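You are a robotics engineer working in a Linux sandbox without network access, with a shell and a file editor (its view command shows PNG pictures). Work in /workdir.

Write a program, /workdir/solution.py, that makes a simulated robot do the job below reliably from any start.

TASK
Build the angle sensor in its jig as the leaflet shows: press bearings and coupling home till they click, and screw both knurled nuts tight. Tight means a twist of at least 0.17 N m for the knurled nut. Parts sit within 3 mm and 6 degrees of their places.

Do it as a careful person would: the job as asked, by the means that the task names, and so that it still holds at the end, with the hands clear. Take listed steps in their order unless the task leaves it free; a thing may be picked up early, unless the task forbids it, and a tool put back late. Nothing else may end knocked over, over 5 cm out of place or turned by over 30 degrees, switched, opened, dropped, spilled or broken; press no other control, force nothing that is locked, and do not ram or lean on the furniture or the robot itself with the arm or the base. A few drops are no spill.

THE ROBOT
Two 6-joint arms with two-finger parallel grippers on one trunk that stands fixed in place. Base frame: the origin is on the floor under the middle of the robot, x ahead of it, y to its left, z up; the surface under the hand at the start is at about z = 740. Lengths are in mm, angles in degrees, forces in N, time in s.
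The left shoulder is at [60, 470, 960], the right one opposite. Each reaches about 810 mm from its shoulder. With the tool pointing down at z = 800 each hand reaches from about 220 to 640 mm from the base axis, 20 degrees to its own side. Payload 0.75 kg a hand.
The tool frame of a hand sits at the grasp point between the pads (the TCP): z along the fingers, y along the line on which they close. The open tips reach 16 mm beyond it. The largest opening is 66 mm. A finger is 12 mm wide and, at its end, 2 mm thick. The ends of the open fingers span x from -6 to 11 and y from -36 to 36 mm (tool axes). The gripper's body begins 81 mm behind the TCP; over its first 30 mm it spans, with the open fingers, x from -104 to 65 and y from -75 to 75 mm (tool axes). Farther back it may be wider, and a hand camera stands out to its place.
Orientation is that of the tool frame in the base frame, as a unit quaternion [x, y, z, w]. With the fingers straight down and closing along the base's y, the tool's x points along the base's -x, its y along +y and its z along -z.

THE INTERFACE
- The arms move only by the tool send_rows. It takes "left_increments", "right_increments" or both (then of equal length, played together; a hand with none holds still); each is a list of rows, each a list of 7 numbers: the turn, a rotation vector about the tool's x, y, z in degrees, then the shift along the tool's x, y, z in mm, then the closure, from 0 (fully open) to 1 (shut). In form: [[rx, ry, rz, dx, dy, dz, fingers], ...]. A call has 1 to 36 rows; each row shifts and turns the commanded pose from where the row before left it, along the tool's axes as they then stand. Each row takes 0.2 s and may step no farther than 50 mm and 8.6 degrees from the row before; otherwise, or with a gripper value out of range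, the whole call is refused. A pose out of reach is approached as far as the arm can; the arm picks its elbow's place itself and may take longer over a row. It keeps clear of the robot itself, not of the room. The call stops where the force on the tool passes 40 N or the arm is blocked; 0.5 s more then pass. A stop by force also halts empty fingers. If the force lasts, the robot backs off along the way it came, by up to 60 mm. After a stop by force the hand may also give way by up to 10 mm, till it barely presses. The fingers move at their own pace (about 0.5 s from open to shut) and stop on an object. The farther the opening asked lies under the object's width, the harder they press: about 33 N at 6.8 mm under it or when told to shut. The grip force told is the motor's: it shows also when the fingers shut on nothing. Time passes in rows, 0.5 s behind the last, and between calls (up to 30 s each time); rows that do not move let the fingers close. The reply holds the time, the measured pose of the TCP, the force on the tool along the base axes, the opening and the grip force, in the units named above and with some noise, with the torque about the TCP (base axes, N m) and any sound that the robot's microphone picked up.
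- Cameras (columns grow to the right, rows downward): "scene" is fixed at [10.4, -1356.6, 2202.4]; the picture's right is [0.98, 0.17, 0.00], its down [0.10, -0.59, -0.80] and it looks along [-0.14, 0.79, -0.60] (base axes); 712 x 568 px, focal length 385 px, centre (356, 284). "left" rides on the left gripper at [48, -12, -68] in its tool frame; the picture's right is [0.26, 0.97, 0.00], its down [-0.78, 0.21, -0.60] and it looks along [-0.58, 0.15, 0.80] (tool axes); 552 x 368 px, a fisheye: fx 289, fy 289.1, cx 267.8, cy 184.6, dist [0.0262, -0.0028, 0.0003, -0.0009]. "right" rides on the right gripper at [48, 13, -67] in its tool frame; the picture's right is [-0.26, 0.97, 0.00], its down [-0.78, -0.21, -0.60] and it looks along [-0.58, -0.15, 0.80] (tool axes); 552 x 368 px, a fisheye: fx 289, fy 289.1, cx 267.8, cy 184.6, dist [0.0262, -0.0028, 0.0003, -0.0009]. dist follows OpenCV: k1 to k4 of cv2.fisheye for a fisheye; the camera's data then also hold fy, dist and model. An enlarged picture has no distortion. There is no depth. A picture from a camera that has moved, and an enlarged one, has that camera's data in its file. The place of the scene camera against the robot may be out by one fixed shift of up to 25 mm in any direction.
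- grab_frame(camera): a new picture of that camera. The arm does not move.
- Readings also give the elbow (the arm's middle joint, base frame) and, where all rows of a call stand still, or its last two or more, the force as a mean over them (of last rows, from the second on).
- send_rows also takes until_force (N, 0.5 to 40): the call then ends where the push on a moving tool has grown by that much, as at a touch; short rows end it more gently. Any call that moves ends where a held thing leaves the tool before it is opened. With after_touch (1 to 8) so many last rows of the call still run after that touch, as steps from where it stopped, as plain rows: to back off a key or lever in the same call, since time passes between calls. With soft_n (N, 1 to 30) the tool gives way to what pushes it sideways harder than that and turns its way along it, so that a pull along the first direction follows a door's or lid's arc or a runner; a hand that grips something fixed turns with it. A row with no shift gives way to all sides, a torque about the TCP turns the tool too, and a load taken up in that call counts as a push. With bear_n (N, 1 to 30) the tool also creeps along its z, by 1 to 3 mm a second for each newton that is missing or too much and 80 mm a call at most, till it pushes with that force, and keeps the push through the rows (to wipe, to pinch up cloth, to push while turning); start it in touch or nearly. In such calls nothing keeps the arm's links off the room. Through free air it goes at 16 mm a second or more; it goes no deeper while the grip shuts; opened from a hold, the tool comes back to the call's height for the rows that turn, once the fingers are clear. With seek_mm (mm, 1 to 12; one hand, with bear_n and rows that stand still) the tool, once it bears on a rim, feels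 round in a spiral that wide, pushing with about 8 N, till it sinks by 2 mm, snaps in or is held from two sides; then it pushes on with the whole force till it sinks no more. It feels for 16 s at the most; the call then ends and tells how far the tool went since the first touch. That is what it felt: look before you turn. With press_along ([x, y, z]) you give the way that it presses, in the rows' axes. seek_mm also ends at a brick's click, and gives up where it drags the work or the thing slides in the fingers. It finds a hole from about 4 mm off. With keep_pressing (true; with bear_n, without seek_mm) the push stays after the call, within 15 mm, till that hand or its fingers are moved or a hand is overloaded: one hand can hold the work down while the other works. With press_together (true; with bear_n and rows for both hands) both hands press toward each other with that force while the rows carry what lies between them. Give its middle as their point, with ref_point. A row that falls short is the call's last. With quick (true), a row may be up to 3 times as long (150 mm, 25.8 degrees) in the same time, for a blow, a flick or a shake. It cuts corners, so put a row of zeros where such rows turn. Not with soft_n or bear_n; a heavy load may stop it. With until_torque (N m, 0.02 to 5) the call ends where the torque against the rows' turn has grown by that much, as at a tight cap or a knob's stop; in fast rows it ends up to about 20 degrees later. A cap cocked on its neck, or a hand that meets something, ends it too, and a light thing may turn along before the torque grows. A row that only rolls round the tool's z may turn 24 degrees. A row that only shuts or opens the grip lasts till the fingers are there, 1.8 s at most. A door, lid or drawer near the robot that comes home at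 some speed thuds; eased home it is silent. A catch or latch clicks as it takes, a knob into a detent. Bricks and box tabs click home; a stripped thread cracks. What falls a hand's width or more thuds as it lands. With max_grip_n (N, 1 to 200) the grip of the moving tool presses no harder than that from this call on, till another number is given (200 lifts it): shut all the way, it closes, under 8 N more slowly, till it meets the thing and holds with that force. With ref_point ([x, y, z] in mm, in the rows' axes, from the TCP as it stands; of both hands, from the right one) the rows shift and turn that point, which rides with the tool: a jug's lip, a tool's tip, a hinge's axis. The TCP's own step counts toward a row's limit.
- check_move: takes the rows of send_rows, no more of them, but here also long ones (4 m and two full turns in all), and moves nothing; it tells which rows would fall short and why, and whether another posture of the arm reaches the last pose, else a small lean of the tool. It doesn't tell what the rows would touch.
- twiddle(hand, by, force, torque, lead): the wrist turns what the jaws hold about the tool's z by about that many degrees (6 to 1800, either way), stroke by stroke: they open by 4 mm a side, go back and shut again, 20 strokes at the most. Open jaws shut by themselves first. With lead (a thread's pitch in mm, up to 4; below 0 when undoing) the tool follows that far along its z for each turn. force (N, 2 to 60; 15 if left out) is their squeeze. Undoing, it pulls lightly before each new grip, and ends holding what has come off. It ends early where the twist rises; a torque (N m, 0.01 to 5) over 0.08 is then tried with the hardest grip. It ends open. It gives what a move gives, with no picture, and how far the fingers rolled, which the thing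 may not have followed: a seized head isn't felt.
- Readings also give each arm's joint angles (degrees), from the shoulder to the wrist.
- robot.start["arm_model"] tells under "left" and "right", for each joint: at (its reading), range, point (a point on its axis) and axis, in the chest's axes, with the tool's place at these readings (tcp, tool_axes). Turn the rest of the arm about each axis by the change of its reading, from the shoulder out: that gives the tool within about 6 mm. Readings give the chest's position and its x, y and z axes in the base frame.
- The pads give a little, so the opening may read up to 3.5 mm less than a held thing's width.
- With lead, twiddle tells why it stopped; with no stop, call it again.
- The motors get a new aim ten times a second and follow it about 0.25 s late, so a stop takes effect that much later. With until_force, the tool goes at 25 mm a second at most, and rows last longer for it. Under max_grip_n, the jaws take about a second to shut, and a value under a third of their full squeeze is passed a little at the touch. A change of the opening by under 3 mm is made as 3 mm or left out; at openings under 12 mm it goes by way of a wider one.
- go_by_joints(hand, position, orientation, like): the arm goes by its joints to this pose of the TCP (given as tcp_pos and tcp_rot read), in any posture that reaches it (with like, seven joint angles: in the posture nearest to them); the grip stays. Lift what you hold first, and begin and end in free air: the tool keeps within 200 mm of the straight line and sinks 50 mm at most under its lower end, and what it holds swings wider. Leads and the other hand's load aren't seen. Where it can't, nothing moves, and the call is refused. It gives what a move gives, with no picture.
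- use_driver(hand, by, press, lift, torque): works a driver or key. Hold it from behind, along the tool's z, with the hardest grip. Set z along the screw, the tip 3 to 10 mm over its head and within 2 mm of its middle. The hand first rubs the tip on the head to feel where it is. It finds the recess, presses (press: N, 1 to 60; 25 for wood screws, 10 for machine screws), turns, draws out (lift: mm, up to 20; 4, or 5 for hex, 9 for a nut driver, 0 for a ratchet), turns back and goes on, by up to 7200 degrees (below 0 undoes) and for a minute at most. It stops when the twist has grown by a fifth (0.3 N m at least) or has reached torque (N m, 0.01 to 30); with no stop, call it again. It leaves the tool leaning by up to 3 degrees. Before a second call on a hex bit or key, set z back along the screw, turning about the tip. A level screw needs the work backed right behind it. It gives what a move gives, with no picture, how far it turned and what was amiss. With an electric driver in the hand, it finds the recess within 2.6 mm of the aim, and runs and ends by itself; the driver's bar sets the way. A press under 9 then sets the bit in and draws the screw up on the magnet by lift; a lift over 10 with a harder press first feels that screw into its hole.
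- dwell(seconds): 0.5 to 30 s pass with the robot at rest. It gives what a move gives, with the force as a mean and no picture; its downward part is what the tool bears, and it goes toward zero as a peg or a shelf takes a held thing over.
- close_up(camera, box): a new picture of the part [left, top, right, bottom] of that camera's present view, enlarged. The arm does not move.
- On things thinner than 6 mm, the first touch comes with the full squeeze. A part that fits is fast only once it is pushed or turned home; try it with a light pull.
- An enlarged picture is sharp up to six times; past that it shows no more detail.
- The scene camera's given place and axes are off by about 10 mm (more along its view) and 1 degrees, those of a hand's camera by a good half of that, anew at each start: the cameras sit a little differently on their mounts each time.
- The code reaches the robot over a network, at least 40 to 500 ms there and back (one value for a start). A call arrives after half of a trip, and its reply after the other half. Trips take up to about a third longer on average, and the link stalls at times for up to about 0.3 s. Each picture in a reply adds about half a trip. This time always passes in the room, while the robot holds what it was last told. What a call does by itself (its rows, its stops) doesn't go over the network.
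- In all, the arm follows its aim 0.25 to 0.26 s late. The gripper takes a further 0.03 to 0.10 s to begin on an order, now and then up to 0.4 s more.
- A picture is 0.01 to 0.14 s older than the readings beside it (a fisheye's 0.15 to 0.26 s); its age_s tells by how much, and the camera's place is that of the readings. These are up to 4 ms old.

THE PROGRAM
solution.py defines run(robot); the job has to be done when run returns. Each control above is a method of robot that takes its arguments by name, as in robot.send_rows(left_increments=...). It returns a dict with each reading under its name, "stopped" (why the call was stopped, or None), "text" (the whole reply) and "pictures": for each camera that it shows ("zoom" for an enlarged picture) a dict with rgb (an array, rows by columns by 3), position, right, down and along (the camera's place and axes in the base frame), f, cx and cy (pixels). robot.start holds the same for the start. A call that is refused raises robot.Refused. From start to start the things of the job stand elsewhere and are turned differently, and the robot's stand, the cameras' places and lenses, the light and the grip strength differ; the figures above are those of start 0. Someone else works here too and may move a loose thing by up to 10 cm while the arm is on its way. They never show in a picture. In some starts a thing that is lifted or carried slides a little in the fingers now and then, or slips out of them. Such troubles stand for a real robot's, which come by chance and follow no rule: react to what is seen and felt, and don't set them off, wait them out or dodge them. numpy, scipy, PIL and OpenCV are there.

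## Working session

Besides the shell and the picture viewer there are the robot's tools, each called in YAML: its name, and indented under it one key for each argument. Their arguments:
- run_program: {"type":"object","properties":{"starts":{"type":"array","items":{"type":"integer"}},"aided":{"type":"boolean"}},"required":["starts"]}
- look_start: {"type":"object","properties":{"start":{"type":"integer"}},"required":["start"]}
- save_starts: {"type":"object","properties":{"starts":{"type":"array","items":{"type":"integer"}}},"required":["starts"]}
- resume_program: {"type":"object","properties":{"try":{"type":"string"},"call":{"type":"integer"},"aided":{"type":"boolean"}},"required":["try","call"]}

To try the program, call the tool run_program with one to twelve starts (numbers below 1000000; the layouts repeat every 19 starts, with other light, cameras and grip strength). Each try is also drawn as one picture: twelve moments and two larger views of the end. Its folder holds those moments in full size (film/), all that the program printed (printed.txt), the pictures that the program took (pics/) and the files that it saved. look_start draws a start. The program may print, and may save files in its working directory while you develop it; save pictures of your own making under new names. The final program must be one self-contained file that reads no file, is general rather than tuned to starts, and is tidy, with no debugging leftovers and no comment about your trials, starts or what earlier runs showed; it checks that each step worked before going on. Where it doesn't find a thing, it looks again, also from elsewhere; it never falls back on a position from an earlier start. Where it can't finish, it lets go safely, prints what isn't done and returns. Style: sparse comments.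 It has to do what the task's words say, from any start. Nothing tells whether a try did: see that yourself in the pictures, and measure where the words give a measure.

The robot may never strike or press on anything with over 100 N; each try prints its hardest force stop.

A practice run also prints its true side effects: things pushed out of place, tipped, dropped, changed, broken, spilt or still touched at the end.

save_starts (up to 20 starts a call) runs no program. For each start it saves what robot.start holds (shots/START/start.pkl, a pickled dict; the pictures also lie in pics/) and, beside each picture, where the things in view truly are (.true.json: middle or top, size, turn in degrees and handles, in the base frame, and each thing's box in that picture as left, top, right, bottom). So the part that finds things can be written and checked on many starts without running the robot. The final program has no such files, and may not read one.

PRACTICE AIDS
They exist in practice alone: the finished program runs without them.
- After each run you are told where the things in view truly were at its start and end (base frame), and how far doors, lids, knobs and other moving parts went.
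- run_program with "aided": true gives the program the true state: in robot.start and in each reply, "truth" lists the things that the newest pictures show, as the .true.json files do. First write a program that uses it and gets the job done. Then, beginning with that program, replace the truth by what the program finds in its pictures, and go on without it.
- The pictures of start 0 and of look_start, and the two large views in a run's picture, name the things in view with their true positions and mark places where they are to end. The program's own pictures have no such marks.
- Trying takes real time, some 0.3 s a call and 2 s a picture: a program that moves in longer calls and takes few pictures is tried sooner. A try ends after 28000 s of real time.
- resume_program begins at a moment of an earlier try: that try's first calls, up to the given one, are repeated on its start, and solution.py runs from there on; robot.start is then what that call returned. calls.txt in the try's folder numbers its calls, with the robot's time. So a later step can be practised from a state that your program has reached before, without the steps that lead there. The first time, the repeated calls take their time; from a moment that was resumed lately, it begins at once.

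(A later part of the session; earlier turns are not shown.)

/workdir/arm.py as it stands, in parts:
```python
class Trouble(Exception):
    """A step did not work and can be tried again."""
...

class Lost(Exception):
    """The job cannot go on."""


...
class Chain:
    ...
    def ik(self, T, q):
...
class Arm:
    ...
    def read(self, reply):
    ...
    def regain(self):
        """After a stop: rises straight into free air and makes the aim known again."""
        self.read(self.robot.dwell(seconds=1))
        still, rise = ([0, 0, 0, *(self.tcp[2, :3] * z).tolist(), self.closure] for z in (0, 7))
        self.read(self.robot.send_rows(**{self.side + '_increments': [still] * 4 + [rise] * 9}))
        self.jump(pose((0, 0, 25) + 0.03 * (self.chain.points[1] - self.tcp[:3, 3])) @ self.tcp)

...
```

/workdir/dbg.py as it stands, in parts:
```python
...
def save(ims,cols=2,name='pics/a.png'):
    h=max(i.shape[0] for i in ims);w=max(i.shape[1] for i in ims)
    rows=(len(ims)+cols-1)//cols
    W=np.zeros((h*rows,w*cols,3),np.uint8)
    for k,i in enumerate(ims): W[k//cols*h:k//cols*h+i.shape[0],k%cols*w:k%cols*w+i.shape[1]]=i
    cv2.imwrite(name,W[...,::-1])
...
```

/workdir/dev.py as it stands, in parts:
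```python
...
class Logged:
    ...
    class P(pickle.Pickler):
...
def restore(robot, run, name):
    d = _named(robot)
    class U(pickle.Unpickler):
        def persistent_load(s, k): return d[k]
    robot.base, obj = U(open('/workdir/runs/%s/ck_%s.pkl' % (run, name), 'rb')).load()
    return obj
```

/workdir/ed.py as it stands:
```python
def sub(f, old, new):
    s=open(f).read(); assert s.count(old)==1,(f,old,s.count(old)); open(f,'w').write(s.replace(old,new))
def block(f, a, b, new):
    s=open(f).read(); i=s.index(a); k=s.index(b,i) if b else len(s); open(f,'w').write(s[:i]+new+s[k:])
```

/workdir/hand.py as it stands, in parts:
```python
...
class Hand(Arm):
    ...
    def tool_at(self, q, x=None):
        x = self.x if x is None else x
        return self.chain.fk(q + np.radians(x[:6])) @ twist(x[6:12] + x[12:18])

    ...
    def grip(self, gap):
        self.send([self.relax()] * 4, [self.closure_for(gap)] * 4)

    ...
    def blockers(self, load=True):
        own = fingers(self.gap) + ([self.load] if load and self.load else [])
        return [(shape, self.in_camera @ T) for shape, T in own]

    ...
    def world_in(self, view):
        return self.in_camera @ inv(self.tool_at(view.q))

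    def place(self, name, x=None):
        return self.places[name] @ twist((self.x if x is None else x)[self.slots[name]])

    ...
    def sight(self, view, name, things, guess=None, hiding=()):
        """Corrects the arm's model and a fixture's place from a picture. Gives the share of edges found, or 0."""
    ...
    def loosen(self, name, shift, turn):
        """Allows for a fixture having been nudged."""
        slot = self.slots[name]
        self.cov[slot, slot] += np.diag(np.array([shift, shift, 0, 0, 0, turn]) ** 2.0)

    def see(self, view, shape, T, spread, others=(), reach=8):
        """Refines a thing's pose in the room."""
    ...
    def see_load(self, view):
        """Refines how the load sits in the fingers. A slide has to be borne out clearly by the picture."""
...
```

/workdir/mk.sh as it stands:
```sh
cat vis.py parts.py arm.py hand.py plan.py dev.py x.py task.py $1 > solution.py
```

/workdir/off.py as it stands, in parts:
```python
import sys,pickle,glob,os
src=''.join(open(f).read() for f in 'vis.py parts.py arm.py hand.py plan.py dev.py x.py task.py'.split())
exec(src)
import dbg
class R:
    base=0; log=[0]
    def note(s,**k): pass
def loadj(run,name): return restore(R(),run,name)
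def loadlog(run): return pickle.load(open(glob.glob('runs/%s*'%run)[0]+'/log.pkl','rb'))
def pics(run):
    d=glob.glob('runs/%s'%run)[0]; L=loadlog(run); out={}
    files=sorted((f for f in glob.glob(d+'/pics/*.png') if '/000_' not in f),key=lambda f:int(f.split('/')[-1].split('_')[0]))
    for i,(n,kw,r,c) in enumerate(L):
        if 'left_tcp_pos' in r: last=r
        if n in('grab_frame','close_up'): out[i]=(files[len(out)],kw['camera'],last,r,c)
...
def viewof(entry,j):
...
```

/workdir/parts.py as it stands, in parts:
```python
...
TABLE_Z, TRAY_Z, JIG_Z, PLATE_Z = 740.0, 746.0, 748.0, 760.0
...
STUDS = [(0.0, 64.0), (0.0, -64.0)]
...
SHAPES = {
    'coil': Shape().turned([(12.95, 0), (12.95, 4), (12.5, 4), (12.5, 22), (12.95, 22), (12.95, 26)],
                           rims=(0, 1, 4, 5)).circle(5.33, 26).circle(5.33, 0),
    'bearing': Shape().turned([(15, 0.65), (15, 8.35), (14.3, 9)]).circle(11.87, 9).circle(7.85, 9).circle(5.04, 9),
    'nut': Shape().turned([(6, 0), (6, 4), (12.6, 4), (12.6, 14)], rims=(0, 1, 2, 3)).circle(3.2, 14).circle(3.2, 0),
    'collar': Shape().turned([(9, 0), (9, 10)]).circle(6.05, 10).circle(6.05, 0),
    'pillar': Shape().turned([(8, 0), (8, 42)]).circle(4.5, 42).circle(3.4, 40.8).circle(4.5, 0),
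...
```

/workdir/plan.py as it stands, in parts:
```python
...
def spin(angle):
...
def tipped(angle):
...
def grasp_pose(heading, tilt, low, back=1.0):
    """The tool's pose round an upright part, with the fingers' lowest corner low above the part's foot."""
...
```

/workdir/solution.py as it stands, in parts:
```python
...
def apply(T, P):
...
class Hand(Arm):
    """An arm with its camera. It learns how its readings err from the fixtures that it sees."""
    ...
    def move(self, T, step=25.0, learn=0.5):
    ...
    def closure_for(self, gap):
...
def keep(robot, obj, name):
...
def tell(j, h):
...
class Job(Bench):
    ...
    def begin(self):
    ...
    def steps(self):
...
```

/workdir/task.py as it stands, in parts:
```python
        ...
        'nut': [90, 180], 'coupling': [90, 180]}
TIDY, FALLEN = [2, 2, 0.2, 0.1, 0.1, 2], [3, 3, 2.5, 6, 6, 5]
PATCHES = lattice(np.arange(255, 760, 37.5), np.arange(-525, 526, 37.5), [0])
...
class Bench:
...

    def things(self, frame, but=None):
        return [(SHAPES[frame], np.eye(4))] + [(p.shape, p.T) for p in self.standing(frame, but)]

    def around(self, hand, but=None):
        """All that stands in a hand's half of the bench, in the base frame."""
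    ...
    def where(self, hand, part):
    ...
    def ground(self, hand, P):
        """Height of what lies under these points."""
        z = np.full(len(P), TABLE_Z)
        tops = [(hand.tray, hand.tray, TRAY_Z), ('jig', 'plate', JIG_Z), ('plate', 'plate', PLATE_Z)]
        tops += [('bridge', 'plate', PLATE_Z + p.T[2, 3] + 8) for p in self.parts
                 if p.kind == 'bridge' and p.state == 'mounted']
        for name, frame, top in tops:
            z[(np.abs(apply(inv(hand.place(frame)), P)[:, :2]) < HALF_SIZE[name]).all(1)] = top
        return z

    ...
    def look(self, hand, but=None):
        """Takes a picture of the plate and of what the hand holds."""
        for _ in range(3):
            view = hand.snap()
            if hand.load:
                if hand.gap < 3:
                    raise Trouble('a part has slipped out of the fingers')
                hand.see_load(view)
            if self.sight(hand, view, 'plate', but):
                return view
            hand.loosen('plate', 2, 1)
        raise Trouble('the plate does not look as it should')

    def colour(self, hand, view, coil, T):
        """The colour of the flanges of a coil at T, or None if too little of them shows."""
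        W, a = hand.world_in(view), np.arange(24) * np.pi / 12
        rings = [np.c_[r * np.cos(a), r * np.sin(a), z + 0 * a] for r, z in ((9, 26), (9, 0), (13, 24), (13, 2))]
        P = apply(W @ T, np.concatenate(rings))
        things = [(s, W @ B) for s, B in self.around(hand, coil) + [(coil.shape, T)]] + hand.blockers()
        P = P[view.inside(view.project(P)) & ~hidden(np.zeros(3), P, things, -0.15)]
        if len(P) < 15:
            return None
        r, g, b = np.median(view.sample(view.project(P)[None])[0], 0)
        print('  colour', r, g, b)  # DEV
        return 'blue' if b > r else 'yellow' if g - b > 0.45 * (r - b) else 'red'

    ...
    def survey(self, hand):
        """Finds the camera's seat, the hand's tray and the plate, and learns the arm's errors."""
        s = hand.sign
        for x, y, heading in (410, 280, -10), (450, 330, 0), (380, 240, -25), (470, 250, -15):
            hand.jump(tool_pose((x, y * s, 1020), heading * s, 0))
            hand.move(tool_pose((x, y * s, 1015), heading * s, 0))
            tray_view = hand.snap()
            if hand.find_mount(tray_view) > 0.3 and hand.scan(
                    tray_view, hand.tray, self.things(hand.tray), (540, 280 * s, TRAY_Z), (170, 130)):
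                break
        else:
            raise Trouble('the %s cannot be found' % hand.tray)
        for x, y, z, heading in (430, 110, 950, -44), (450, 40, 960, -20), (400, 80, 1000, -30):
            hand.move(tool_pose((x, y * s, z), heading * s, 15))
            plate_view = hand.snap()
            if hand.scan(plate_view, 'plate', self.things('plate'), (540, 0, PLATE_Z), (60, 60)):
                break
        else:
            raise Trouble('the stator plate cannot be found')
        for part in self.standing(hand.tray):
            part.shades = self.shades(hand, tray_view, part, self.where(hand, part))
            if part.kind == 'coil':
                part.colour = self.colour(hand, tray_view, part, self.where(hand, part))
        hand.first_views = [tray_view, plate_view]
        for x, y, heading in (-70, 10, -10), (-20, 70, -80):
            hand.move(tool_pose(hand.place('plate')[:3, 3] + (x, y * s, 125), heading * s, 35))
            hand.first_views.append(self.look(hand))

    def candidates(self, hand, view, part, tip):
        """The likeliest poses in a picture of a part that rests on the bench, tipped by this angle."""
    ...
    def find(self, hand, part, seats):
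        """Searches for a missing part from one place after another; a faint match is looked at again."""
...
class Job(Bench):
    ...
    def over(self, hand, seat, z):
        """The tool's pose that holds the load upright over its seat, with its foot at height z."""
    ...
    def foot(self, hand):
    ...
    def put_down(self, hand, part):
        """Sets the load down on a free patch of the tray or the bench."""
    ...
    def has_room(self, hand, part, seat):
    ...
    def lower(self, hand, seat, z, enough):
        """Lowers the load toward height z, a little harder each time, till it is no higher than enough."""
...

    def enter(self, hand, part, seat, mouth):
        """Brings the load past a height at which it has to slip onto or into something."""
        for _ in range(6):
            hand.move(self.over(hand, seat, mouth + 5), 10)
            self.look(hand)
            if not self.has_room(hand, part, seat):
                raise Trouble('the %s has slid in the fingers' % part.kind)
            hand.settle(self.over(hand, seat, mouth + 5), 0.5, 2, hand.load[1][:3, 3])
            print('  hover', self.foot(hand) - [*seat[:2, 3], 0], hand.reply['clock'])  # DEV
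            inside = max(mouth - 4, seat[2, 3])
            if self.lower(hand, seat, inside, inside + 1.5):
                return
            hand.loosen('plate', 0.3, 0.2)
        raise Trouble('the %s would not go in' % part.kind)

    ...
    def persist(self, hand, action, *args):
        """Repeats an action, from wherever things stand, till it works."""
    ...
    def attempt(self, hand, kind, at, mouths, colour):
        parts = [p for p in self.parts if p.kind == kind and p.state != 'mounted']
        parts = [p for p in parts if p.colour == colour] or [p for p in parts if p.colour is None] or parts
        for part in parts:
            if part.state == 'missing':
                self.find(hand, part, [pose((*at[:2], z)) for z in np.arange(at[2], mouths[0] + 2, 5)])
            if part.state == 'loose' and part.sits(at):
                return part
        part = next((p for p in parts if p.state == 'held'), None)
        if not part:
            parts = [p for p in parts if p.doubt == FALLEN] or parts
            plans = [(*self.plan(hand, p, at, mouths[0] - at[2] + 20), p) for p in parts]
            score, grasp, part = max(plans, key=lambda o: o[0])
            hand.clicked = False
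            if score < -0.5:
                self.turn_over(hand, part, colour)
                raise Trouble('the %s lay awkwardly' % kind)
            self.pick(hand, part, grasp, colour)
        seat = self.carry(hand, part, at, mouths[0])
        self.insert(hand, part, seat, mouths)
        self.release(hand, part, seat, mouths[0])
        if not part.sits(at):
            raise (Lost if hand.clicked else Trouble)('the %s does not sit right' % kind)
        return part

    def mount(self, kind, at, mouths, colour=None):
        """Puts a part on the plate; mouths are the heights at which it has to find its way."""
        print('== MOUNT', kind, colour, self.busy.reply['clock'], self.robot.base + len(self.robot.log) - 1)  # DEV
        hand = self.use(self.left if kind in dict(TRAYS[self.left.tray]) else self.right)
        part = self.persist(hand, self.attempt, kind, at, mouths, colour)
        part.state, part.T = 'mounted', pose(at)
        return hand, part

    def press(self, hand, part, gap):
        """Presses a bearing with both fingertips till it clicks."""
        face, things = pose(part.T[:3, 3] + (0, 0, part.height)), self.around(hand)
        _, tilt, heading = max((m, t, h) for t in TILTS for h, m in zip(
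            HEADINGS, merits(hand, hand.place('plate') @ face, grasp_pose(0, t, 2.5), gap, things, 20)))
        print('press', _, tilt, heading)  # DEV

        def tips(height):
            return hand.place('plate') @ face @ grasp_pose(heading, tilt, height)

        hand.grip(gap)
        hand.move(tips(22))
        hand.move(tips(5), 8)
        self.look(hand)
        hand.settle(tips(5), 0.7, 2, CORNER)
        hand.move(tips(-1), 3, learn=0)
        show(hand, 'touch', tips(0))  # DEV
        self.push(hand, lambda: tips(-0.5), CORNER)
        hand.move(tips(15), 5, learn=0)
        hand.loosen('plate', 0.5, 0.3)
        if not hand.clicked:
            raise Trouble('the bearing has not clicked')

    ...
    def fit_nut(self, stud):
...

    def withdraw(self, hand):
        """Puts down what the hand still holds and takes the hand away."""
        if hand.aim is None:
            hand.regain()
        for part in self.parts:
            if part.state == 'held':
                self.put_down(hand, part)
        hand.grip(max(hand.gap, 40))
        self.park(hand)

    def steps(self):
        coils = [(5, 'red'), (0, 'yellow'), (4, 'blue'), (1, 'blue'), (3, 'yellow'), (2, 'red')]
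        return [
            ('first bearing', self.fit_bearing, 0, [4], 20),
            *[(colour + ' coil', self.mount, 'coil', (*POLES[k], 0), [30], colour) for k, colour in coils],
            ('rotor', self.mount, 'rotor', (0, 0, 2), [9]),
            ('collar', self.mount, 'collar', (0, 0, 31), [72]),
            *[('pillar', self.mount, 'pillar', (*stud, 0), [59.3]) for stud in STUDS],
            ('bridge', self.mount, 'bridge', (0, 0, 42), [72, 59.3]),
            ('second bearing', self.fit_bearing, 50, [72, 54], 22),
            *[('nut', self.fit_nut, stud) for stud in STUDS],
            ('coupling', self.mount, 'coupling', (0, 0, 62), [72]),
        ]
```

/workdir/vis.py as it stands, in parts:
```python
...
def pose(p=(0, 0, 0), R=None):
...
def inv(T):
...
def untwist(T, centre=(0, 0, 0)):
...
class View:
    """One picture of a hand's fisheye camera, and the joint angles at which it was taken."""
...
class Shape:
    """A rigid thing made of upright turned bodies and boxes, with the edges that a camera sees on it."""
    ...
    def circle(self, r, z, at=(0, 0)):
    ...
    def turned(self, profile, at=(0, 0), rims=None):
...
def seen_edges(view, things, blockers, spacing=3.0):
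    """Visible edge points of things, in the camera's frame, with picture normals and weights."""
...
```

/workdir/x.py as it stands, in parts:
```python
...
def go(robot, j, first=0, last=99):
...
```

```bash
cd /workdir && cat > /tmp/a.py <<'E'
exec(open('off.py').read())
import json
S=SHAPES; run='046_start45'; P=pics(run); j=loadj(run,'s8'); h=j.right
rotor=[p for p in j.parts if p.kind=='rotor'][0]; collar=[p for p in j.parts if p.kind=='collar'][0]
def load(n):
    f='runs/045_start45/pics/%03d_right.png'%n; d=json.load(open(f.replace('.png','.json'))); d['rgb']=cv2.imread(f)[...,::-1].copy(); return View(d)
c=[c for c in P if 309<c<338][-2]; _,v0=viewof(P[c],j); q0=v0.q
leans=[spin(a)@pose((1,0,z))@tipped(t) for a in range(0,360,30) for t,z in((8,4),(16,8))]
import copy
for n,gap in ((340,14.7),(361,16.5),(364,16.5),(383,16.5),(386,16.5),(413,16.5),(416,16.5),(433,16.5),(447,23),(450,66)):
    v=load(n); v.q=h.chain.ik(v.read@inv(h.mount),q0); h.gap=gap; h.load=None
    h.loosen('plate',1,.5); s=j.sight(h,v,'plate',rotor)
    W=h.world_in(v); oth=j.around(h,rotor)
    if gap==16.5: h.load=(S['collar'],inv(grasp_pose(0,35,3))); h.see_load(v)
    m=h.see(v,rotor.shape,j.where(h,rotor),[0.5,0.5,0.5,1.5,1.5,1],oth,5)
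    b=max((h.see(v,rotor.shape,h.place('plate')@L,FALLEN,oth) for L in leans),key=lambda m:m.proof)
    print(n,'nominal %.2f %.1f'%(m.share,m.proof),untwist(inv(j.where(h,rotor))@m.T),'lean %.2f %.1f'%(b.share,b.proof),untwist(inv(h.place('plate'))@b.T))
    if h.load: print('     collar',untwist(inv(h.place('plate'))@h.tool_at(v.q)@h.load[1])[:3],(inv(h.place('plate'))@h.tool_at(v.q)@h.load[1])[:3,2])
E
python3 /tmp/a.py
```

```text
  sight plate share 0.65 odd 2.1 [-0.09  0.93 -0.    0.04 -0.06  0.53] [0.15 0.09 0.15 0.1  0.1  0.14]
340 nominal 0.59 43.8 [-0.15  0.37  0.04  0.03 -0.06  0.  ] lean 0.45 27.8 [-2.   -0.7   3.19 -0.6   6.2  59.88]
  sight plate share 0.63 odd 0.3 [ 0.17 -0.1  -0.07  0.04  0.03  0.05] [0.18 0.13 0.19 0.11 0.11 0.16]
  load share 0.71 [-0.76 -0.16 -0.52 -0.49  4.12 -0.01] proof 43.3 43.3
361 nominal 0.59 35.1 [-0.01  0.21  0.03 -0.16 -0.23  0.  ] lean 0.38 14.9 [-2.91 -0.9   3.68 -0.27  9.85 59.73]
     collar [-0.57 -0.23 92.04] [-0.02 -0.    1.  ]
  sight plate share 0.66 odd 1.2 [ 0.15 -0.03  0.2   0.04 -0.07  0.06] [0.14 0.08 0.15 0.1  0.1  0.14]
  load share 0.69 [-0.76 -0.14 -0.52 -0.39  4.14 -0.01] proof 41.5 41.5
364 nominal 0.63 44.1 [-0.12  0.44  0.06 -0.09 -0.04  0.  ] lean 0.62 39.7 [-1.09  0.12  2.6  -0.07  3.09 59.94]
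     collar [ 1.41  0.49 77.47] [-0.01 -0.    1.  ]
  sight plate share 0.63 odd 0.8 [-0.58 -0.07  0.08  0.05 -0.01 -0.28] [0.09 0.05 0.06 0.07 0.09 0.09]
  load share 0.38 [  3.58  -0.08   6.91   2.13 -25.58   0.49] proof -7.4 13.9
383 nominal 0.08 -24.9 [ 0.11 -0.08  0.2   0.    0.36 -0.  ] lean 0.22 -2.1 [ 1.04 -0.48  7.46 -3.37 21.92  0.13]
     collar [ 4.12  4.02 52.19] [-0.36 -0.36  0.86]
  sight plate share 0.62 odd 7.1 [ 2.26  2.23  0.58  0.04 -0.06  0.31] [0.09 0.07 0.18 0.1  0.13 0.1 ]
  load share 0.32 [ -5.52  -0.52 -12.     3.48 -15.9    0.44] proof -10.2 10.5
386 nominal 0.10 -16.6 [ 0.11 -0.04  0.01  0.93 -1.21  0.  ] lean 0.29 8.2 [-2.21  2.21  6.06  0.87 20.52 -0.07]
     collar [-46.21 -41.47  65.08] [0.13 0.06 0.99]
  sight plate share 0.63 odd 4.0 [-1.41 -1.74  0.09 -0.05 -0.01 -0.33] [0.17 0.1  0.18 0.11 0.12 0.16]
  load share 0.65 [-1.08 -0.17 -0.25 -0.28  4.39 -0.01] proof 38.6 38.6
413 nominal 0.16 -6.2 [-0.1   0.06 -0.04  0.26 -0.3   0.  ] lean 0.35 14.4 [ 0.98  1.84  7.1  -0.31 20.42  0.04]
     collar [-1.15  1.54 88.86] [-0.02 -0.01  1.  ]
  sight plate share 0.65 odd 0.8 [ 0.11 -0.19  0.17  0.01 -0.04  0.03] [0.14 0.08 0.14 0.09 0.11 0.14]
  load share 0.65 [-1.16 -0.15 -0.2  -0.23  4.42 -0.01] proof 38.2 38.2
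416 nominal 0.16 -7.8 [-0.12 -0.01 -0.09  0.47 -0.18  0.  ] lean 0.32 11.5 [-0.93  2.42  8.35  3.15 14.23 -0.16]
     collar [ 0.02  1.82 77.49] [-0.01 -0.01  1.  ]
  sight plate share 0.62 odd 0.6 [-0.04 -0.08 -0.18  0.   -0.   -0.16] [0.09 0.06 0.07 0.08 0.1  0.1 ]
  load share 0.62 [-1.02 -0.1  -0.24 -0.14  4.49 -0.01] proof 35.4 35.4
433 nominal 0.09 -23.9 [-0.34  0.36 -0.16  0.87 -0.78 -0.01] lean 0.26 3.7 [-3.26  0.54  7.13  2.51  4.68 29.89]
     collar [ 2.13  0.35 48.77] [-0.01 -0.01  1.  ]
  sight plate share 0.65 odd 0.3 [ 0.12  0.16  0.04 -0.02 -0.05  0.04] [0.11 0.08 0.1  0.08 0.1  0.12]
447 nominal 0.14 -12.6 [-0.11  0.18 -0.13  0.02  0.39  0.  ] lean 0.34 16.7 [-2.46  1.62 10.62  1.72 20.44 -0.11]
  sight plate share 0.61 odd 0.5 [-0.28  0.21  0.16  0.04  0.01  0.28] [0.15 0.12 0.22 0.11 0.12 0.12]
450 nominal 0.14 -11.2 [-0.15  0.08 -0.01 -0.02 -1.15 -0.  ] lean 0.39 20.5 [-3.55  3.42  7.98  2.69 23.16 -0.24]
```

```bash
cd /workdir && cat > /tmp/b.py <<'E'
exec(open('/tmp/a.py').read().split("for n,gap")[0])
ims=[]
for n,gap in ((413,16.5),(447,23),(450,66),(454,66),(457,66),(460,66)):
    v=load(n); v.q=h.chain.ik(v.read@inv(h.mount),q0); h.gap=gap; h.load=None
    h.loosen('plate',1,.5); s=j.sight(h,v,'plate',rotor)
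    W=h.world_in(v); oth=j.around(h,rotor)
    if gap==16.5: h.load=(S['collar'],inv(grasp_pose(0,35,3))); h.see_load(v)
    leans=[pose((x,y,z))@spin(a)@tipped(t) for x in(-7,-4,-1) for y in(-1,2) for z in(7,9) for a in(-10,0,10) for t in(16,20,24,28)]
    b=max((h.see(v,rotor.shape,h.place('plate')@L,FALLEN,oth,5) for L in leans),key=lambda m:m.proof)
    print(n,'lean %.2f %.1f'%(b.share,b.proof),(inv(h.place('plate'))@b.T)[:3,3],(inv(h.place('plate'))@b.T)[:3,2])
    P_,uv,_,_=seen_edges(v,[(rotor.shape,W@b.T)],h.blockers()+[(s_,W@B) for s_,B in oth])
    im=cv2.resize((255*(v.img/255)**.6).astype(np.uint8),None,fx=2,fy=2)
    for p in (uv+.5)*2-.5: cv2.circle(im,tuple(np.rint(p).astype(int)),1,(255,0,255),-1)
    x0=int(np.clip(uv[:,0].mean()*2-220,0,1104-440)) if len(uv) else 0;y0=int(np.clip(uv[:,1].mean()*2-200,0,736-400)) if len(uv) else 0
    ims.append(im[y0:y0+400,x0:x0+440])
dbg.save(ims,3)
E
python3 /tmp/b.py
```

```text
  sight plate share 0.63 odd 1.6 [-0.27  0.46  0.28  0.   -0.07  0.28] [0.16 0.1  0.17 0.11 0.12 0.16]
  load share 0.65 [-1.08 -0.17 -0.25 -0.28  4.39 -0.01] proof 38.6 38.6
413 lean 0.52 29.3 [-11.52  -0.55  10.57] [0.49 0.02 0.87]
  sight plate share 0.65 odd 0.4 [ 0.15 -0.06  0.01 -0.01 -0.08 -0.07] [0.12 0.08 0.11 0.09 0.1  0.13]
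447 lean 0.57 50.4 [-8.99  0.29 10.21] [0.51 0.01 0.86]
  sight plate share 0.61 odd 0.6 [ 0.07  0.25  0.29  0.07 -0.01  0.29] [0.15 0.12 0.22 0.11 0.13 0.12]
450 lean 0.47 31.0 [-7.93  1.41  9.12] [0.49 0.   0.87]
  sight plate share 0.59 odd 0.7 [ 0.41  0.18  0.1   0.06 -0.05 -0.31] [0.12 0.15 0.22 0.12 0.12 0.12]
454 lean 0.50 38.2 [-9.65  0.27 10.28] [0.5  0.02 0.86]
  sight plate share 0.63 odd 0.4 [-0.05  0.23  0.07  0.06 -0.01  0.24] [0.15 0.1  0.2  0.11 0.12 0.11]
457 lean 0.47 31.4 [-6.96  0.67  8.19] [0.49 0.02 0.87]
  sight plate share 0.58 odd 0.1 [ 0.03  0.29  0.12  0.02 -0.02  0.01] [0.23 0.16 0.29 0.12 0.13 0.16]
460 lean 0.49 29.4 [-8.06  1.34  9.45] [ 0.5  -0.    0.87]
```

View /workdir/pics/a.png

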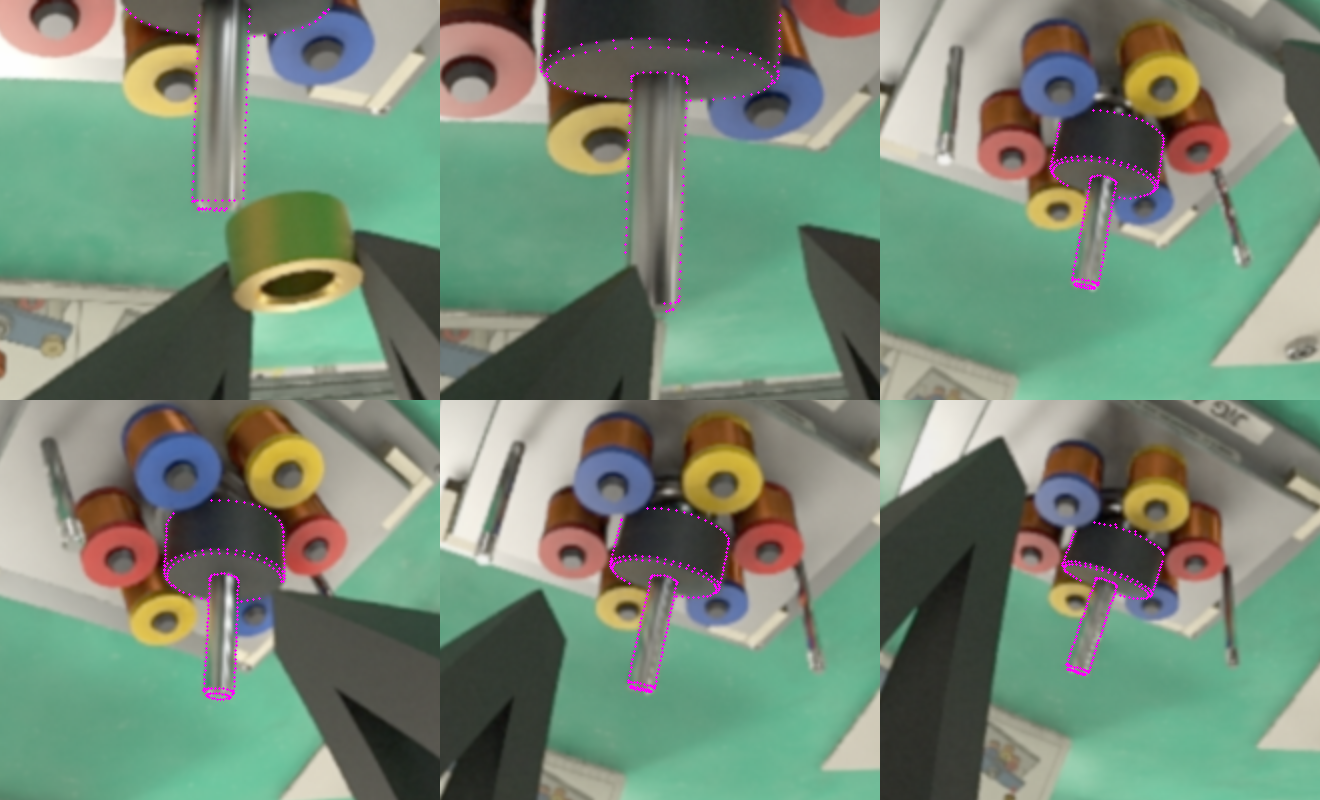

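```bash
cd /workdir && python3 - <<'E'
from ed import *
sub('parts.py',"""    'nut': Shape().turned([(6, 0), (6, 4), (12.6, 4), (12.6, 14)], rims=(0, 1, 2, 3)).circle(3.2, 14).circle(3.2, 0),
""","""    'nut': Shape().turned([(7.45, 0), (7.45, 4), (12.6, 4), (12.6, 14)]).circle(3.2, 14).circle(4.2, 0),
""")
sub('arm.py','''class Lost(Exception):''','''class Toppled(Exception):
    """The rotor has been pushed out of its bearing."""


class Lost(Exception):''')
sub('task.py',"""TIDY, FALLEN =""","""# How the rotor can lean on the coils when it is not in its bearing.
LEANS = [spin(a) @ pose((x, 0, 10)) @ tipped(tip) for a in range(0, 360, 15) for x, tip in ((-4, 17), (-9, 30))]
SHAFT = {'rotor': ((0, 0, 2), [9]), 'collar': ((0, 0, 31), [72])}
TIDY, FALLEN =""")
block('task.py',"        z = np.full(len(P), TABLE_Z)\n","        for name, frame, top in tops:","""        tray, plate = (hand.place(frame)[2, 3] for frame in (hand.tray, 'plate'))
        z = np.full(len(P), tray - TRAY_Z + TABLE_Z)
        tops = [(hand.tray, hand.tray, tray), ('jig', 'plate', plate - PLATE_Z + JIG_Z), ('plate', 'plate', plate)]
        tops += [('bridge', 'plate', plate + bridge.T[2, 3] + 8) for bridge in self.mounted('bridge')]
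""")
sub('task.py',"""    def things(self, frame, but=None):""","""    def mounted(self, kind):
        return [p for p in self.parts if p.kind == kind and p.state == 'mounted']

    def things(self, frame, but=None):""")
sub('task.py',"""    def colour(self, hand, view, coil, T):""","""    def check_rotor(self, hand, view):
        \"\"\"Till the bridge holds it, a knock can push the rotor over.\"\"\"
        for rotor in [] if self.mounted('bridge') else self.mounted('rotor'):
            spread, others = [0.5, 0.5, 0.5, 1.5, 1.5, 1], self.around(hand, rotor)
            if hand.see(view, rotor.shape, self.where(hand, rotor), spread, others, 5).proof < -3:
                raise Toppled

    def colour(self, hand, view, coil, T):""")
sub('task.py',"""            self.look(hand)
            if not self.has_room(hand, part, seat):
                raise Trouble('the %s has slid""","""            self.check_rotor(hand, self.look(hand))
            if not self.has_room(hand, part, seat):
                raise Trouble('the %s has slid""")
sub('task.py',"""            if self.lower(hand, seat, inside, inside + 1.5):
                return
""","""            if self.lower(hand, seat, inside, inside + 1.5) and (part.kind != 'collar' or self.is_upright(hand)):
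                return
""")
sub('task.py',"""    def enter(self, hand, part, seat, mouth):""","""    def is_upright(self, hand):
        \"\"\"A short load turns in the fingers, unfelt, if it lands on the end of its guide.\"\"\"
        self.look(hand)
        print('  upright', (hand.tool @ hand.load[1])[:3, 2], self.foot(hand))  # DEV
        return (hand.tool @ hand.load[1])[2, 2] > np.cos(np.radians(8))

    def enter(self, hand, part, seat, mouth):""")
sub('task.py',"""                self.find(hand, part, [pose((*at[:2], z)) for z in np.arange(at[2], mouths[0] + 2, 5)])
""","""                seats = [pose((*at[:2], z)) for z in np.arange(at[2], mouths[0] + 2, 5)]
                self.find(hand, part, seats + LEANS * (kind == 'rotor'))
""")
block('task.py',"        part = self.persist(hand, self.attempt, kind, at, mouths, colour)\n","    def press(self",'''        for _ in range(3):
            try:
                part = self.persist(hand, self.attempt, kind, at, mouths, colour)
            except Toppled:
                self.reseat_rotor(hand)
                continue
            part.state, part.T = 'mounted', pose(at)
            return hand, part
        raise Lost('the rotor keeps falling over')

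    def reseat_rotor(self, hand):
        print('Once more, since the rotor is out of its bearing')
        self.persist(hand, self.unload)
        stack = [part for kind in SHAFT for part in self.mounted(kind)]
        for part in stack:
            part.state = 'missing'
        for part in stack:
            self.mount(part.kind, *SHAFT[part.kind])

''')
block('task.py',"    def withdraw(self, hand):","        hand.grip(max(hand.gap, 40))",'''    def unload(self, hand):
        for part in self.parts:
            if part.state == 'held':
                self.put_down(hand, part)

    def withdraw(self, hand):
        """Puts down what the hand still holds and takes the hand away."""
        if hand.aim is None:
            hand.regain()
        self.unload(hand)
''')
sub('task.py',"""            ('rotor', self.mount, 'rotor', (0, 0, 2), [9]),
            ('collar', self.mount, 'collar', (0, 0, 31), [72]),
""","""            *[(kind, self.mount, kind, *seat) for kind, seat in SHAFT.items()],
""")
E
cat > e_7.py <<'E'
@logged
def run(robot):
    j = restore(robot, '046_start62', 't670')
    h = j.right; h.read(robot.start)
    j.fit_nut(STUDS[1]); go(robot, j, 15)
E
sh mk.sh e_7.py; cat e_6.py | head -20; sed -n 665,672p runs/046_start62/calls.txt
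```

```text
from ed import *
sub('parts.py','''    'bench and trunk': Shape().box((-2000, -2000, -50), (2000, 2000, 0), False).box((-300, -600, 0), (170, 600, 200), False),
''','''    'bench and trunk': Shape().box((-999, -999, -50), (999, 999, 0), False).box((0, -600, 0), (170, 600, 200), False),
''')
sub('hand.py','''        grid = lattice(np.arange(-span[0], span[0] + 1, 7), np.arange(-span[1], span[1] + 1, 7), np.arange(-180, 180, 5))
''','''        grid = lattice(*(np.arange(-half, half + 1, 7) for half in span), np.arange(-180, 180, 5))
''')
sub('task.py','# Width and middle height of where the fingers take it, height of the fingertips over its foot, play of the open fingers.','# Width and middle height of where a part is taken, height of the fingertips over its foot, play of the open fingers.')
sub('task.py','''        off = self.T[:3, 3] - at
        return self.frame == 'plate' and np.hypot(*off[:2]) < 3 and off[2] < 2.2 and self.T[2, 2] > np.cos(np.radians(5.5))
''','''        off, upright = self.T[:3, 3] - at, self.T[2, 2] > np.cos(np.radians(5.5))
        return self.frame == 'plate' and upright and np.hypot(*off[:2]) < 3 and off[2] < 2.2
''')
sub('task.py','''        rings = [(r * np.cos(a), r * np.sin(a), 0) for r, n in ((0, 1), (90, 4), (190, 8)) for a in np.arange(n) * 2 * np.pi / n]
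''','''        rings = [apply(spin(a), (r, 0, 0)) for r, step in ((0, 360), (90, 90), (190, 45)) for a in range(0, 360, step)]
''')
sub('task.py','''                way = hand.chain.points[1] - spot
                turns = [] if part.kind == 'bridge' else sorted(range(-150, 181, 30), key=abs)
                return [pose(spot)] + [yawed(spot, np.degrees(np.arctan2(way[1], way[0])) + t) @ part.resting(90) for t in turns]
''','''                home = bearing_of(hand.chain.points[1] - spot)
665 1132.5 s grab_frame
666 1135.7 s send_rows
667 1137.3 s dwell
668 1140.7 s send_rows
669 1141.5 s go_by_joints
670 1142.6 s dwell
671 1147.6 s send_rows
672 1148.7 s dwell
```

resume_program:
  try: "046_start62"
  call: 670
  aided: true

```text
start 62: the program ran to its end; ended at 1580 s after 207 calls; force stops 1, the hardest at 40 N; side effects: none; picture: runs/047_start62/film.png
truly, at the start (base frame, mm): red coil middle [564.0, 271.0, 759.0], turned -72.0 degrees; yellow coil middle [602.0, 355.0, 759.0], turned -72.0 degrees; blue coil middle [543.0, 336.0, 759.0], turned -72.0 degrees; red coil middle [644.0, 226.0, 759.0], turned -72.0 degrees; yellow coil middle [585.0, 206.0, 759.0], turned -72.0 degrees; blue coil middle [623.0, 290.0, 759.0], turned -72.0 degrees; sensor rotor middle [527.0, -212.0, 784.0], turned -105.0 degrees; brass collar middle [446.0, -242.0, 751.0], turned -105.0 degrees; bearing bridge middle [576.0, -298.0, 752.0], turned -105.0 degrees; white pillar middle [500.0, -309.0, 767.0], turned -105.0 degrees; white pillar middle [486.0, -362.0, 767.0], turned -105.0 degrees; ball bearing middle [671.0, 348.0, 750.0], turned -72.0 degrees; knurled nut middle [432.0, -292.0, 753.0], turned -105.0 degrees; ball bearing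 middle [696.0, 272.0, 750.0], turned -72.0 degrees; knurled nut middle [417.0, -346.0, 753.0], turned -105.0 degrees; shaft coupling middle [461.0, -186.0, 759.0], turned -105.0 degrees
truly, at the end (base frame, mm): red coil middle [558.0, -31.0, 773.0], turned -126.0 degrees; blue coil middle [522.0, -31.0, 773.0], turned -52.0 degrees; red coil middle [523.0, 32.0, 773.0], turned -85.0 degrees; yellow coil middle [504.0, 1.0, 773.0], turned -106.0 degrees; blue coil middle [558.0, 32.0, 773.0], turned -165.0 degrees; sensor rotor middle [540.0, 0.0, 797.0], turned -46.0 degrees; brass collar middle [540.0, 0.0, 796.0], turned -54.0 degrees; bearing bridge middle [540.0, 1.0, 808.0], turned -90.0 degrees; white pillar middle [540.0, -63.0, 781.0], turned 14.0 degrees; white pillar middle [540.0, 65.0, 781.0], turned -24.0 degrees; ball bearing middle [540.0, 0.0, 765.0], turned -101.0 degrees; knurled nut middle [540.0, -64.0, 817.0], turned -60.0 degrees; ball bearing middle [540.0, 1.0, 815.0], turned -76.0 degrees; knurled nut middle [540.0, 64.0, 817.0], turned -172.0 degrees; shaft coupling middle [540.0, 0.0, 835.0], turned -135.0 degrees; rotor parts holder middle [503.0, -279.0, 748.0], turned -105.0 degrees
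calls 207 real 695 cpu 54
```

```bash
cd /workdir && grep -v 'sight\|  leg\|nut z' runs/047_start62/out.txt | cut -c1-200 | head -60
```

```text
== MOUNT nut None 1142.6 670
  option share 0.53 like 0.90 old 0.01 False [ 463.59 -259.3   750.82] [-0.04 -0.01 -1.  ]
found nut 0.5196598015369898 (array([ 463.84, -259.22,  757.82]), array([-0.04, -0.01, -1.  ])) 673
  option share 0.61 like 1.00 old 0.01 False [ 464.48 -259.91  751.05] [-0.01  0.01 -1.  ]
  option share 0.34 like 0.56 old 0.10 False [ 753.17 -246.75  750.6 ] [ 1.    0.02 -0.03]
found nut 0.6110255743359214 (array([ 464.58, -259.98,  758.05]), array([-0.01,  0.01, -1.  ])) 676
plan nut -8.38 [ 464.58 -259.98  758.05] [ 0.33 -0.56  0.76]
turn over 1 [[-0.59  0.28 -0.75]
 [ 0.68 -0.32 -0.66]]
  examine 0.67 [ 0.22  0.6   0.33  0.04 -0.2  -0.  ]
  examine 0.57 [0.33 0.2  0.15 0.15 0.08 0.  ]
  down t 1211.7 miss [ 0.33  0.37  1.13 -0.17 -0.15  0.25] F [ 0.6  1.  12.6] gap 40.0 0.1  []
  shut t 1213.1 miss [ 0.44  0.17  1.33 -0.09 -0.21  0.03] F [-0.24 -1.96  5.36] gap 23.3 33.0  []
  load share 0.63 [-0.83 -0.43  0.04 -0.83  0.97 -0.  ] proof 31.3 31.3
  load share 0.58 [-0.34 -0.29  0.1  -0.07  0.05  0.01] proof 27.3 27.3
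Once more, since the nut lay awkwardly
TROUBLE [('nut', 'loose')] 1230.5 [ 459.71 -281.75  788.51] 39.3 [('knurled nut', [454.0, -279.0, 759.0], 90, 86.0), ('knurled nut', [540.0, 64.0, 817.0], 0, -172.0)]
CHECKPOINT t698 call 698
plan nut 13.16 [ 459.84 -279.41  755.47] [ 0.61 -0.37 -0.7 ]
  examine 0.51 [-1.23 -0.06 -0.71  0.5  -0.41 -0.01]
  examine 0.54 [ 1.52  2.28  0.52  0.03 -0.09  0.  ]
  down t 1249.3 miss [-0.92 -0.19  0.03  0.2   0.19  0.13] F [-2.4 -1.3  2.9] gap 39.3 0.0  []
  shut t 1250.7 miss [-0.5   0.17  0.17  0.21  0.03  0.06] F [-0.21 -0.03  0.71] gap 23.0 33.1  []
  load share 0.60 [-0.22 -0.25 -0.48  0.22 -0.11 -0.03] proof 31.8 31.8
  seat merit 9.34
  load share 0.62 [-0.5  -0.91  0.14 -3.36  1.76 -0.01] proof 35.3 35.3
  load share 0.62 [-0.23 -0.34 -0.06 -0.27  0.18 -0.02] proof 35.4 35.4
  hover [-0.05 -0.28 63.8 ] 1267.1
  lower to 55.6 extra 0.0 [ 0.33 -0.51 56.26] F [-6.5 -6.5  2.3]
INSPECT nut 0.74 [-0.5   0.47  0.18 -0.21 -0.13  0.  ] [([540.0, -64.0, 823.0], 0)]
CHECKPOINT nut0 call 722
arc 35 [-20 -15 -10  -5   0   5  10  15  20  25  30  35  40  45  50  55  60  65  70  75  80  85  90  95 100]
  TWIST 0.39 0.03 [np.float64(0.18), np.float64(0.18)] 49.803828116411864
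  TWIST 0.28 0.01 [np.float64(0.25), np.float64(0.25)] 49.81954797851051
== MOUNT coupling None 1531.9 846
plan coupling 12.53 [ 460.21 -184.41  742.99] [-0.    0.64 -0.77]
  examine 0.58 [-0.08  0.11 -0.05  0.    0.   -0.01]
  examine 0.61 [ 0.1   0.28 -0.06  0.01  0.   -0.01]
  down t 1545.5 miss [-0.13  0.78  0.19  0.2  -0.19  0.4 ] F [-3.5 -1.7  2. ] gap 38.8 0.2  []
  shut t 1546.8 miss [ 0.15  1.21  0.4   0.34 -0.46  0.64] F [2.13 0.85 0.35] gap 22.4 33.0  []
  load share 0.57 [-0.04  0.29  0.3  -0.12 -0.16 -0.  ] proof 41.1 41.1
  seat merit 8.81
  load share 0.58 [-0.02  0.04  0.01  0.16  0.06  0.  ] proof 42.6 42.6
  load share 0.60 [ 0.05 -0.02  0.1   0.39 -0.08 -0.  ] proof 44.5 44.5
  hover [ 0.2  -0.26 77.94] 1558.5
  lower to 68.0 extra 0.0 [ 1.38  0.02 71.52] F [-2.7 -3.6  0.4]
  lower to 68.0 extra 2.0 [ 1.58  0.05 70.74] F [ 0.9 -0.1  4.6]
  lower to 68.0 extra 4.0 [ 0.82  0.35 69.76] F [-0.9 -1.2  5.3]
  lower to 68.0 extra 5.8 [ 1.16  0.91 69.31] F [-2.4 -1.7  6.8]
  push 6 t 1566.1 miss [ 0.47  0.46  0.5  -0.03  0.03 -0.26] F [-5.55 -5.03  5.41] gap 22.4 33.0  []
     ([0.0, 1.0, 69.0], 0) ([0.0, 0.0, 24.0], 0)
  push 12 t 1567.5 miss [ 0.41  0.62  0.5  -0.15 -0.14 -0.01] F [-2.63 -2.34 11.28] gap 22.4 33.1  []
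     ([0.0, 1.0, 68.0], 0) ([0.0, 0.0, 24.0], 0)
  push 18 t 1569.0 miss [ 0.24  0.37  0.5  -0.32 -0.28  0.29] F [ 0.49  0.18 15.73] gap 22.4 32.9  []
     ([0.0, 1.0, 67.0], 1) ([0.0, 0.0, 24.0], 0)
  push 23 t 1570.4 miss [ 0.02 -0.    0.5  -0.37 -0.43  0.22] F [ 4.53  4.94 18.07] gap 22.4 33.4  []
     ([0.0, 0.0, 65.0], 1) ([0.0, 0.0, 24.0], 0)
  push 27 t 1571.8 miss [-0.34  0.13  0.5  -0.5  -0.51  0.28] F [ 6.4   7.15 18.39] gap 22.4 32.7  ['heard: snap']
     ([0.0, 0.0, 62.0], 1) ([0.0, 0.0, 24.0], 0)
INSPECT coupling 0.62 [ 0.08  0.19 -0.08 -0.54 -0.53 -0.  ] [([540.0, 0.0, 835.0], 1)]
```

```bash
cd /workdir && cat > es.py <<'E'
RATE = 0.3
_transport = Job.transport
def transport(self, hand, part, goal):
    first = not getattr(part, 'tried', False); part.tried = True
    if first and part.kind in ('collar', 'pillar') and not getattr(self, 'knocked', False) and RNG.random() < 0.25:
        self.knocked = True; a = RNG.uniform(0, 360); way = apply(spin(a), (1, 0, 0)); P = hand.place('plate')[:3, 3]
        if part.kind == 'pillar': way = np.array([np.cos(a / 360 * 1.2 + 0.2), np.sin(a / 360 * 1.2 + 0.2), 0])
        elif way[0] < 0: way = -way
        G = goal.copy(); G[:3, 3] = P - 22 * way + (0, 0, 92); _transport(self, hand, part, G)
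        print('SABOTAGE knock', part.kind, way)
        for d, z in ((-22, 63), (0, 63), (16, 62), (0, 66), (-10, 95)):
            G[:3, 3] = P + d * way + (0, 0, z); hand.move(G @ inv(hand.load[1]), 5, learn=0)
        return _transport(self, hand, part, goal)
    if not first or RNG.random() > RATE * (2 if part.kind in ('rotor', 'nut', 'coupling', 'pillar', 'collar', 'bridge') else 0.9):
        return _transport(self, hand, part, goal)
    def follow(path, learn=0.5, closures=None):
        k = int(RNG.integers(2, max(3, len(path) * 0.8))); path = path[:k + 3]
        print('SABOTAGE', part.kind, k, hand.tool_at(path[min(k, len(path) - 1)])[:3, 3])
        Hand.follow(hand, path, 0, [hand.closure] * k + [hand.closure_for(part.width + 12)] * (len(path) - k))
    hand.follow = follow
    try: _transport(self, hand, part, goal)
    finally: del hand.follow
    hand.grip(-9)
    raise Trouble('sabotage')
Job.transport = transport
Job.screw = lambda self, hand, nut, seat: None
@logged
def run(robot):
    global RNG
    RNG = np.random.default_rng(int(abs(robot.start['left_tcp_pos'][0] * 1000 + robot.start['right_tcp_pos'][1] * 77)))
    j = Job(robot)
    j.begin()
    print([p.colour for p in j.parts]); keep(robot, j, 's0')
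    for i, (name, action, *args) in enumerate(j.steps()):
        try: action(*args); keep(robot, j, 's%d' % (i + 1))
        except Lost as e:
            print('LOST', name, e); tell(j, j.busy)
            if 'coil' not in name and name != 'nut': break
            j.persist(j.busy, j.unload)
            for p in j.parts:
                if p.state == 'missing' or p.state == 'loose' and p.doubt == FALLEN: p.state, p.kind = 'mounted', 'gone'
    else: print('ALL DONE')
    j.persist(j.busy, j.withdraw)
E
sh mk.sh es.py; python3 -c "compile(open('solution.py').read(),'s','exec')"
```

```text
(no output)
```

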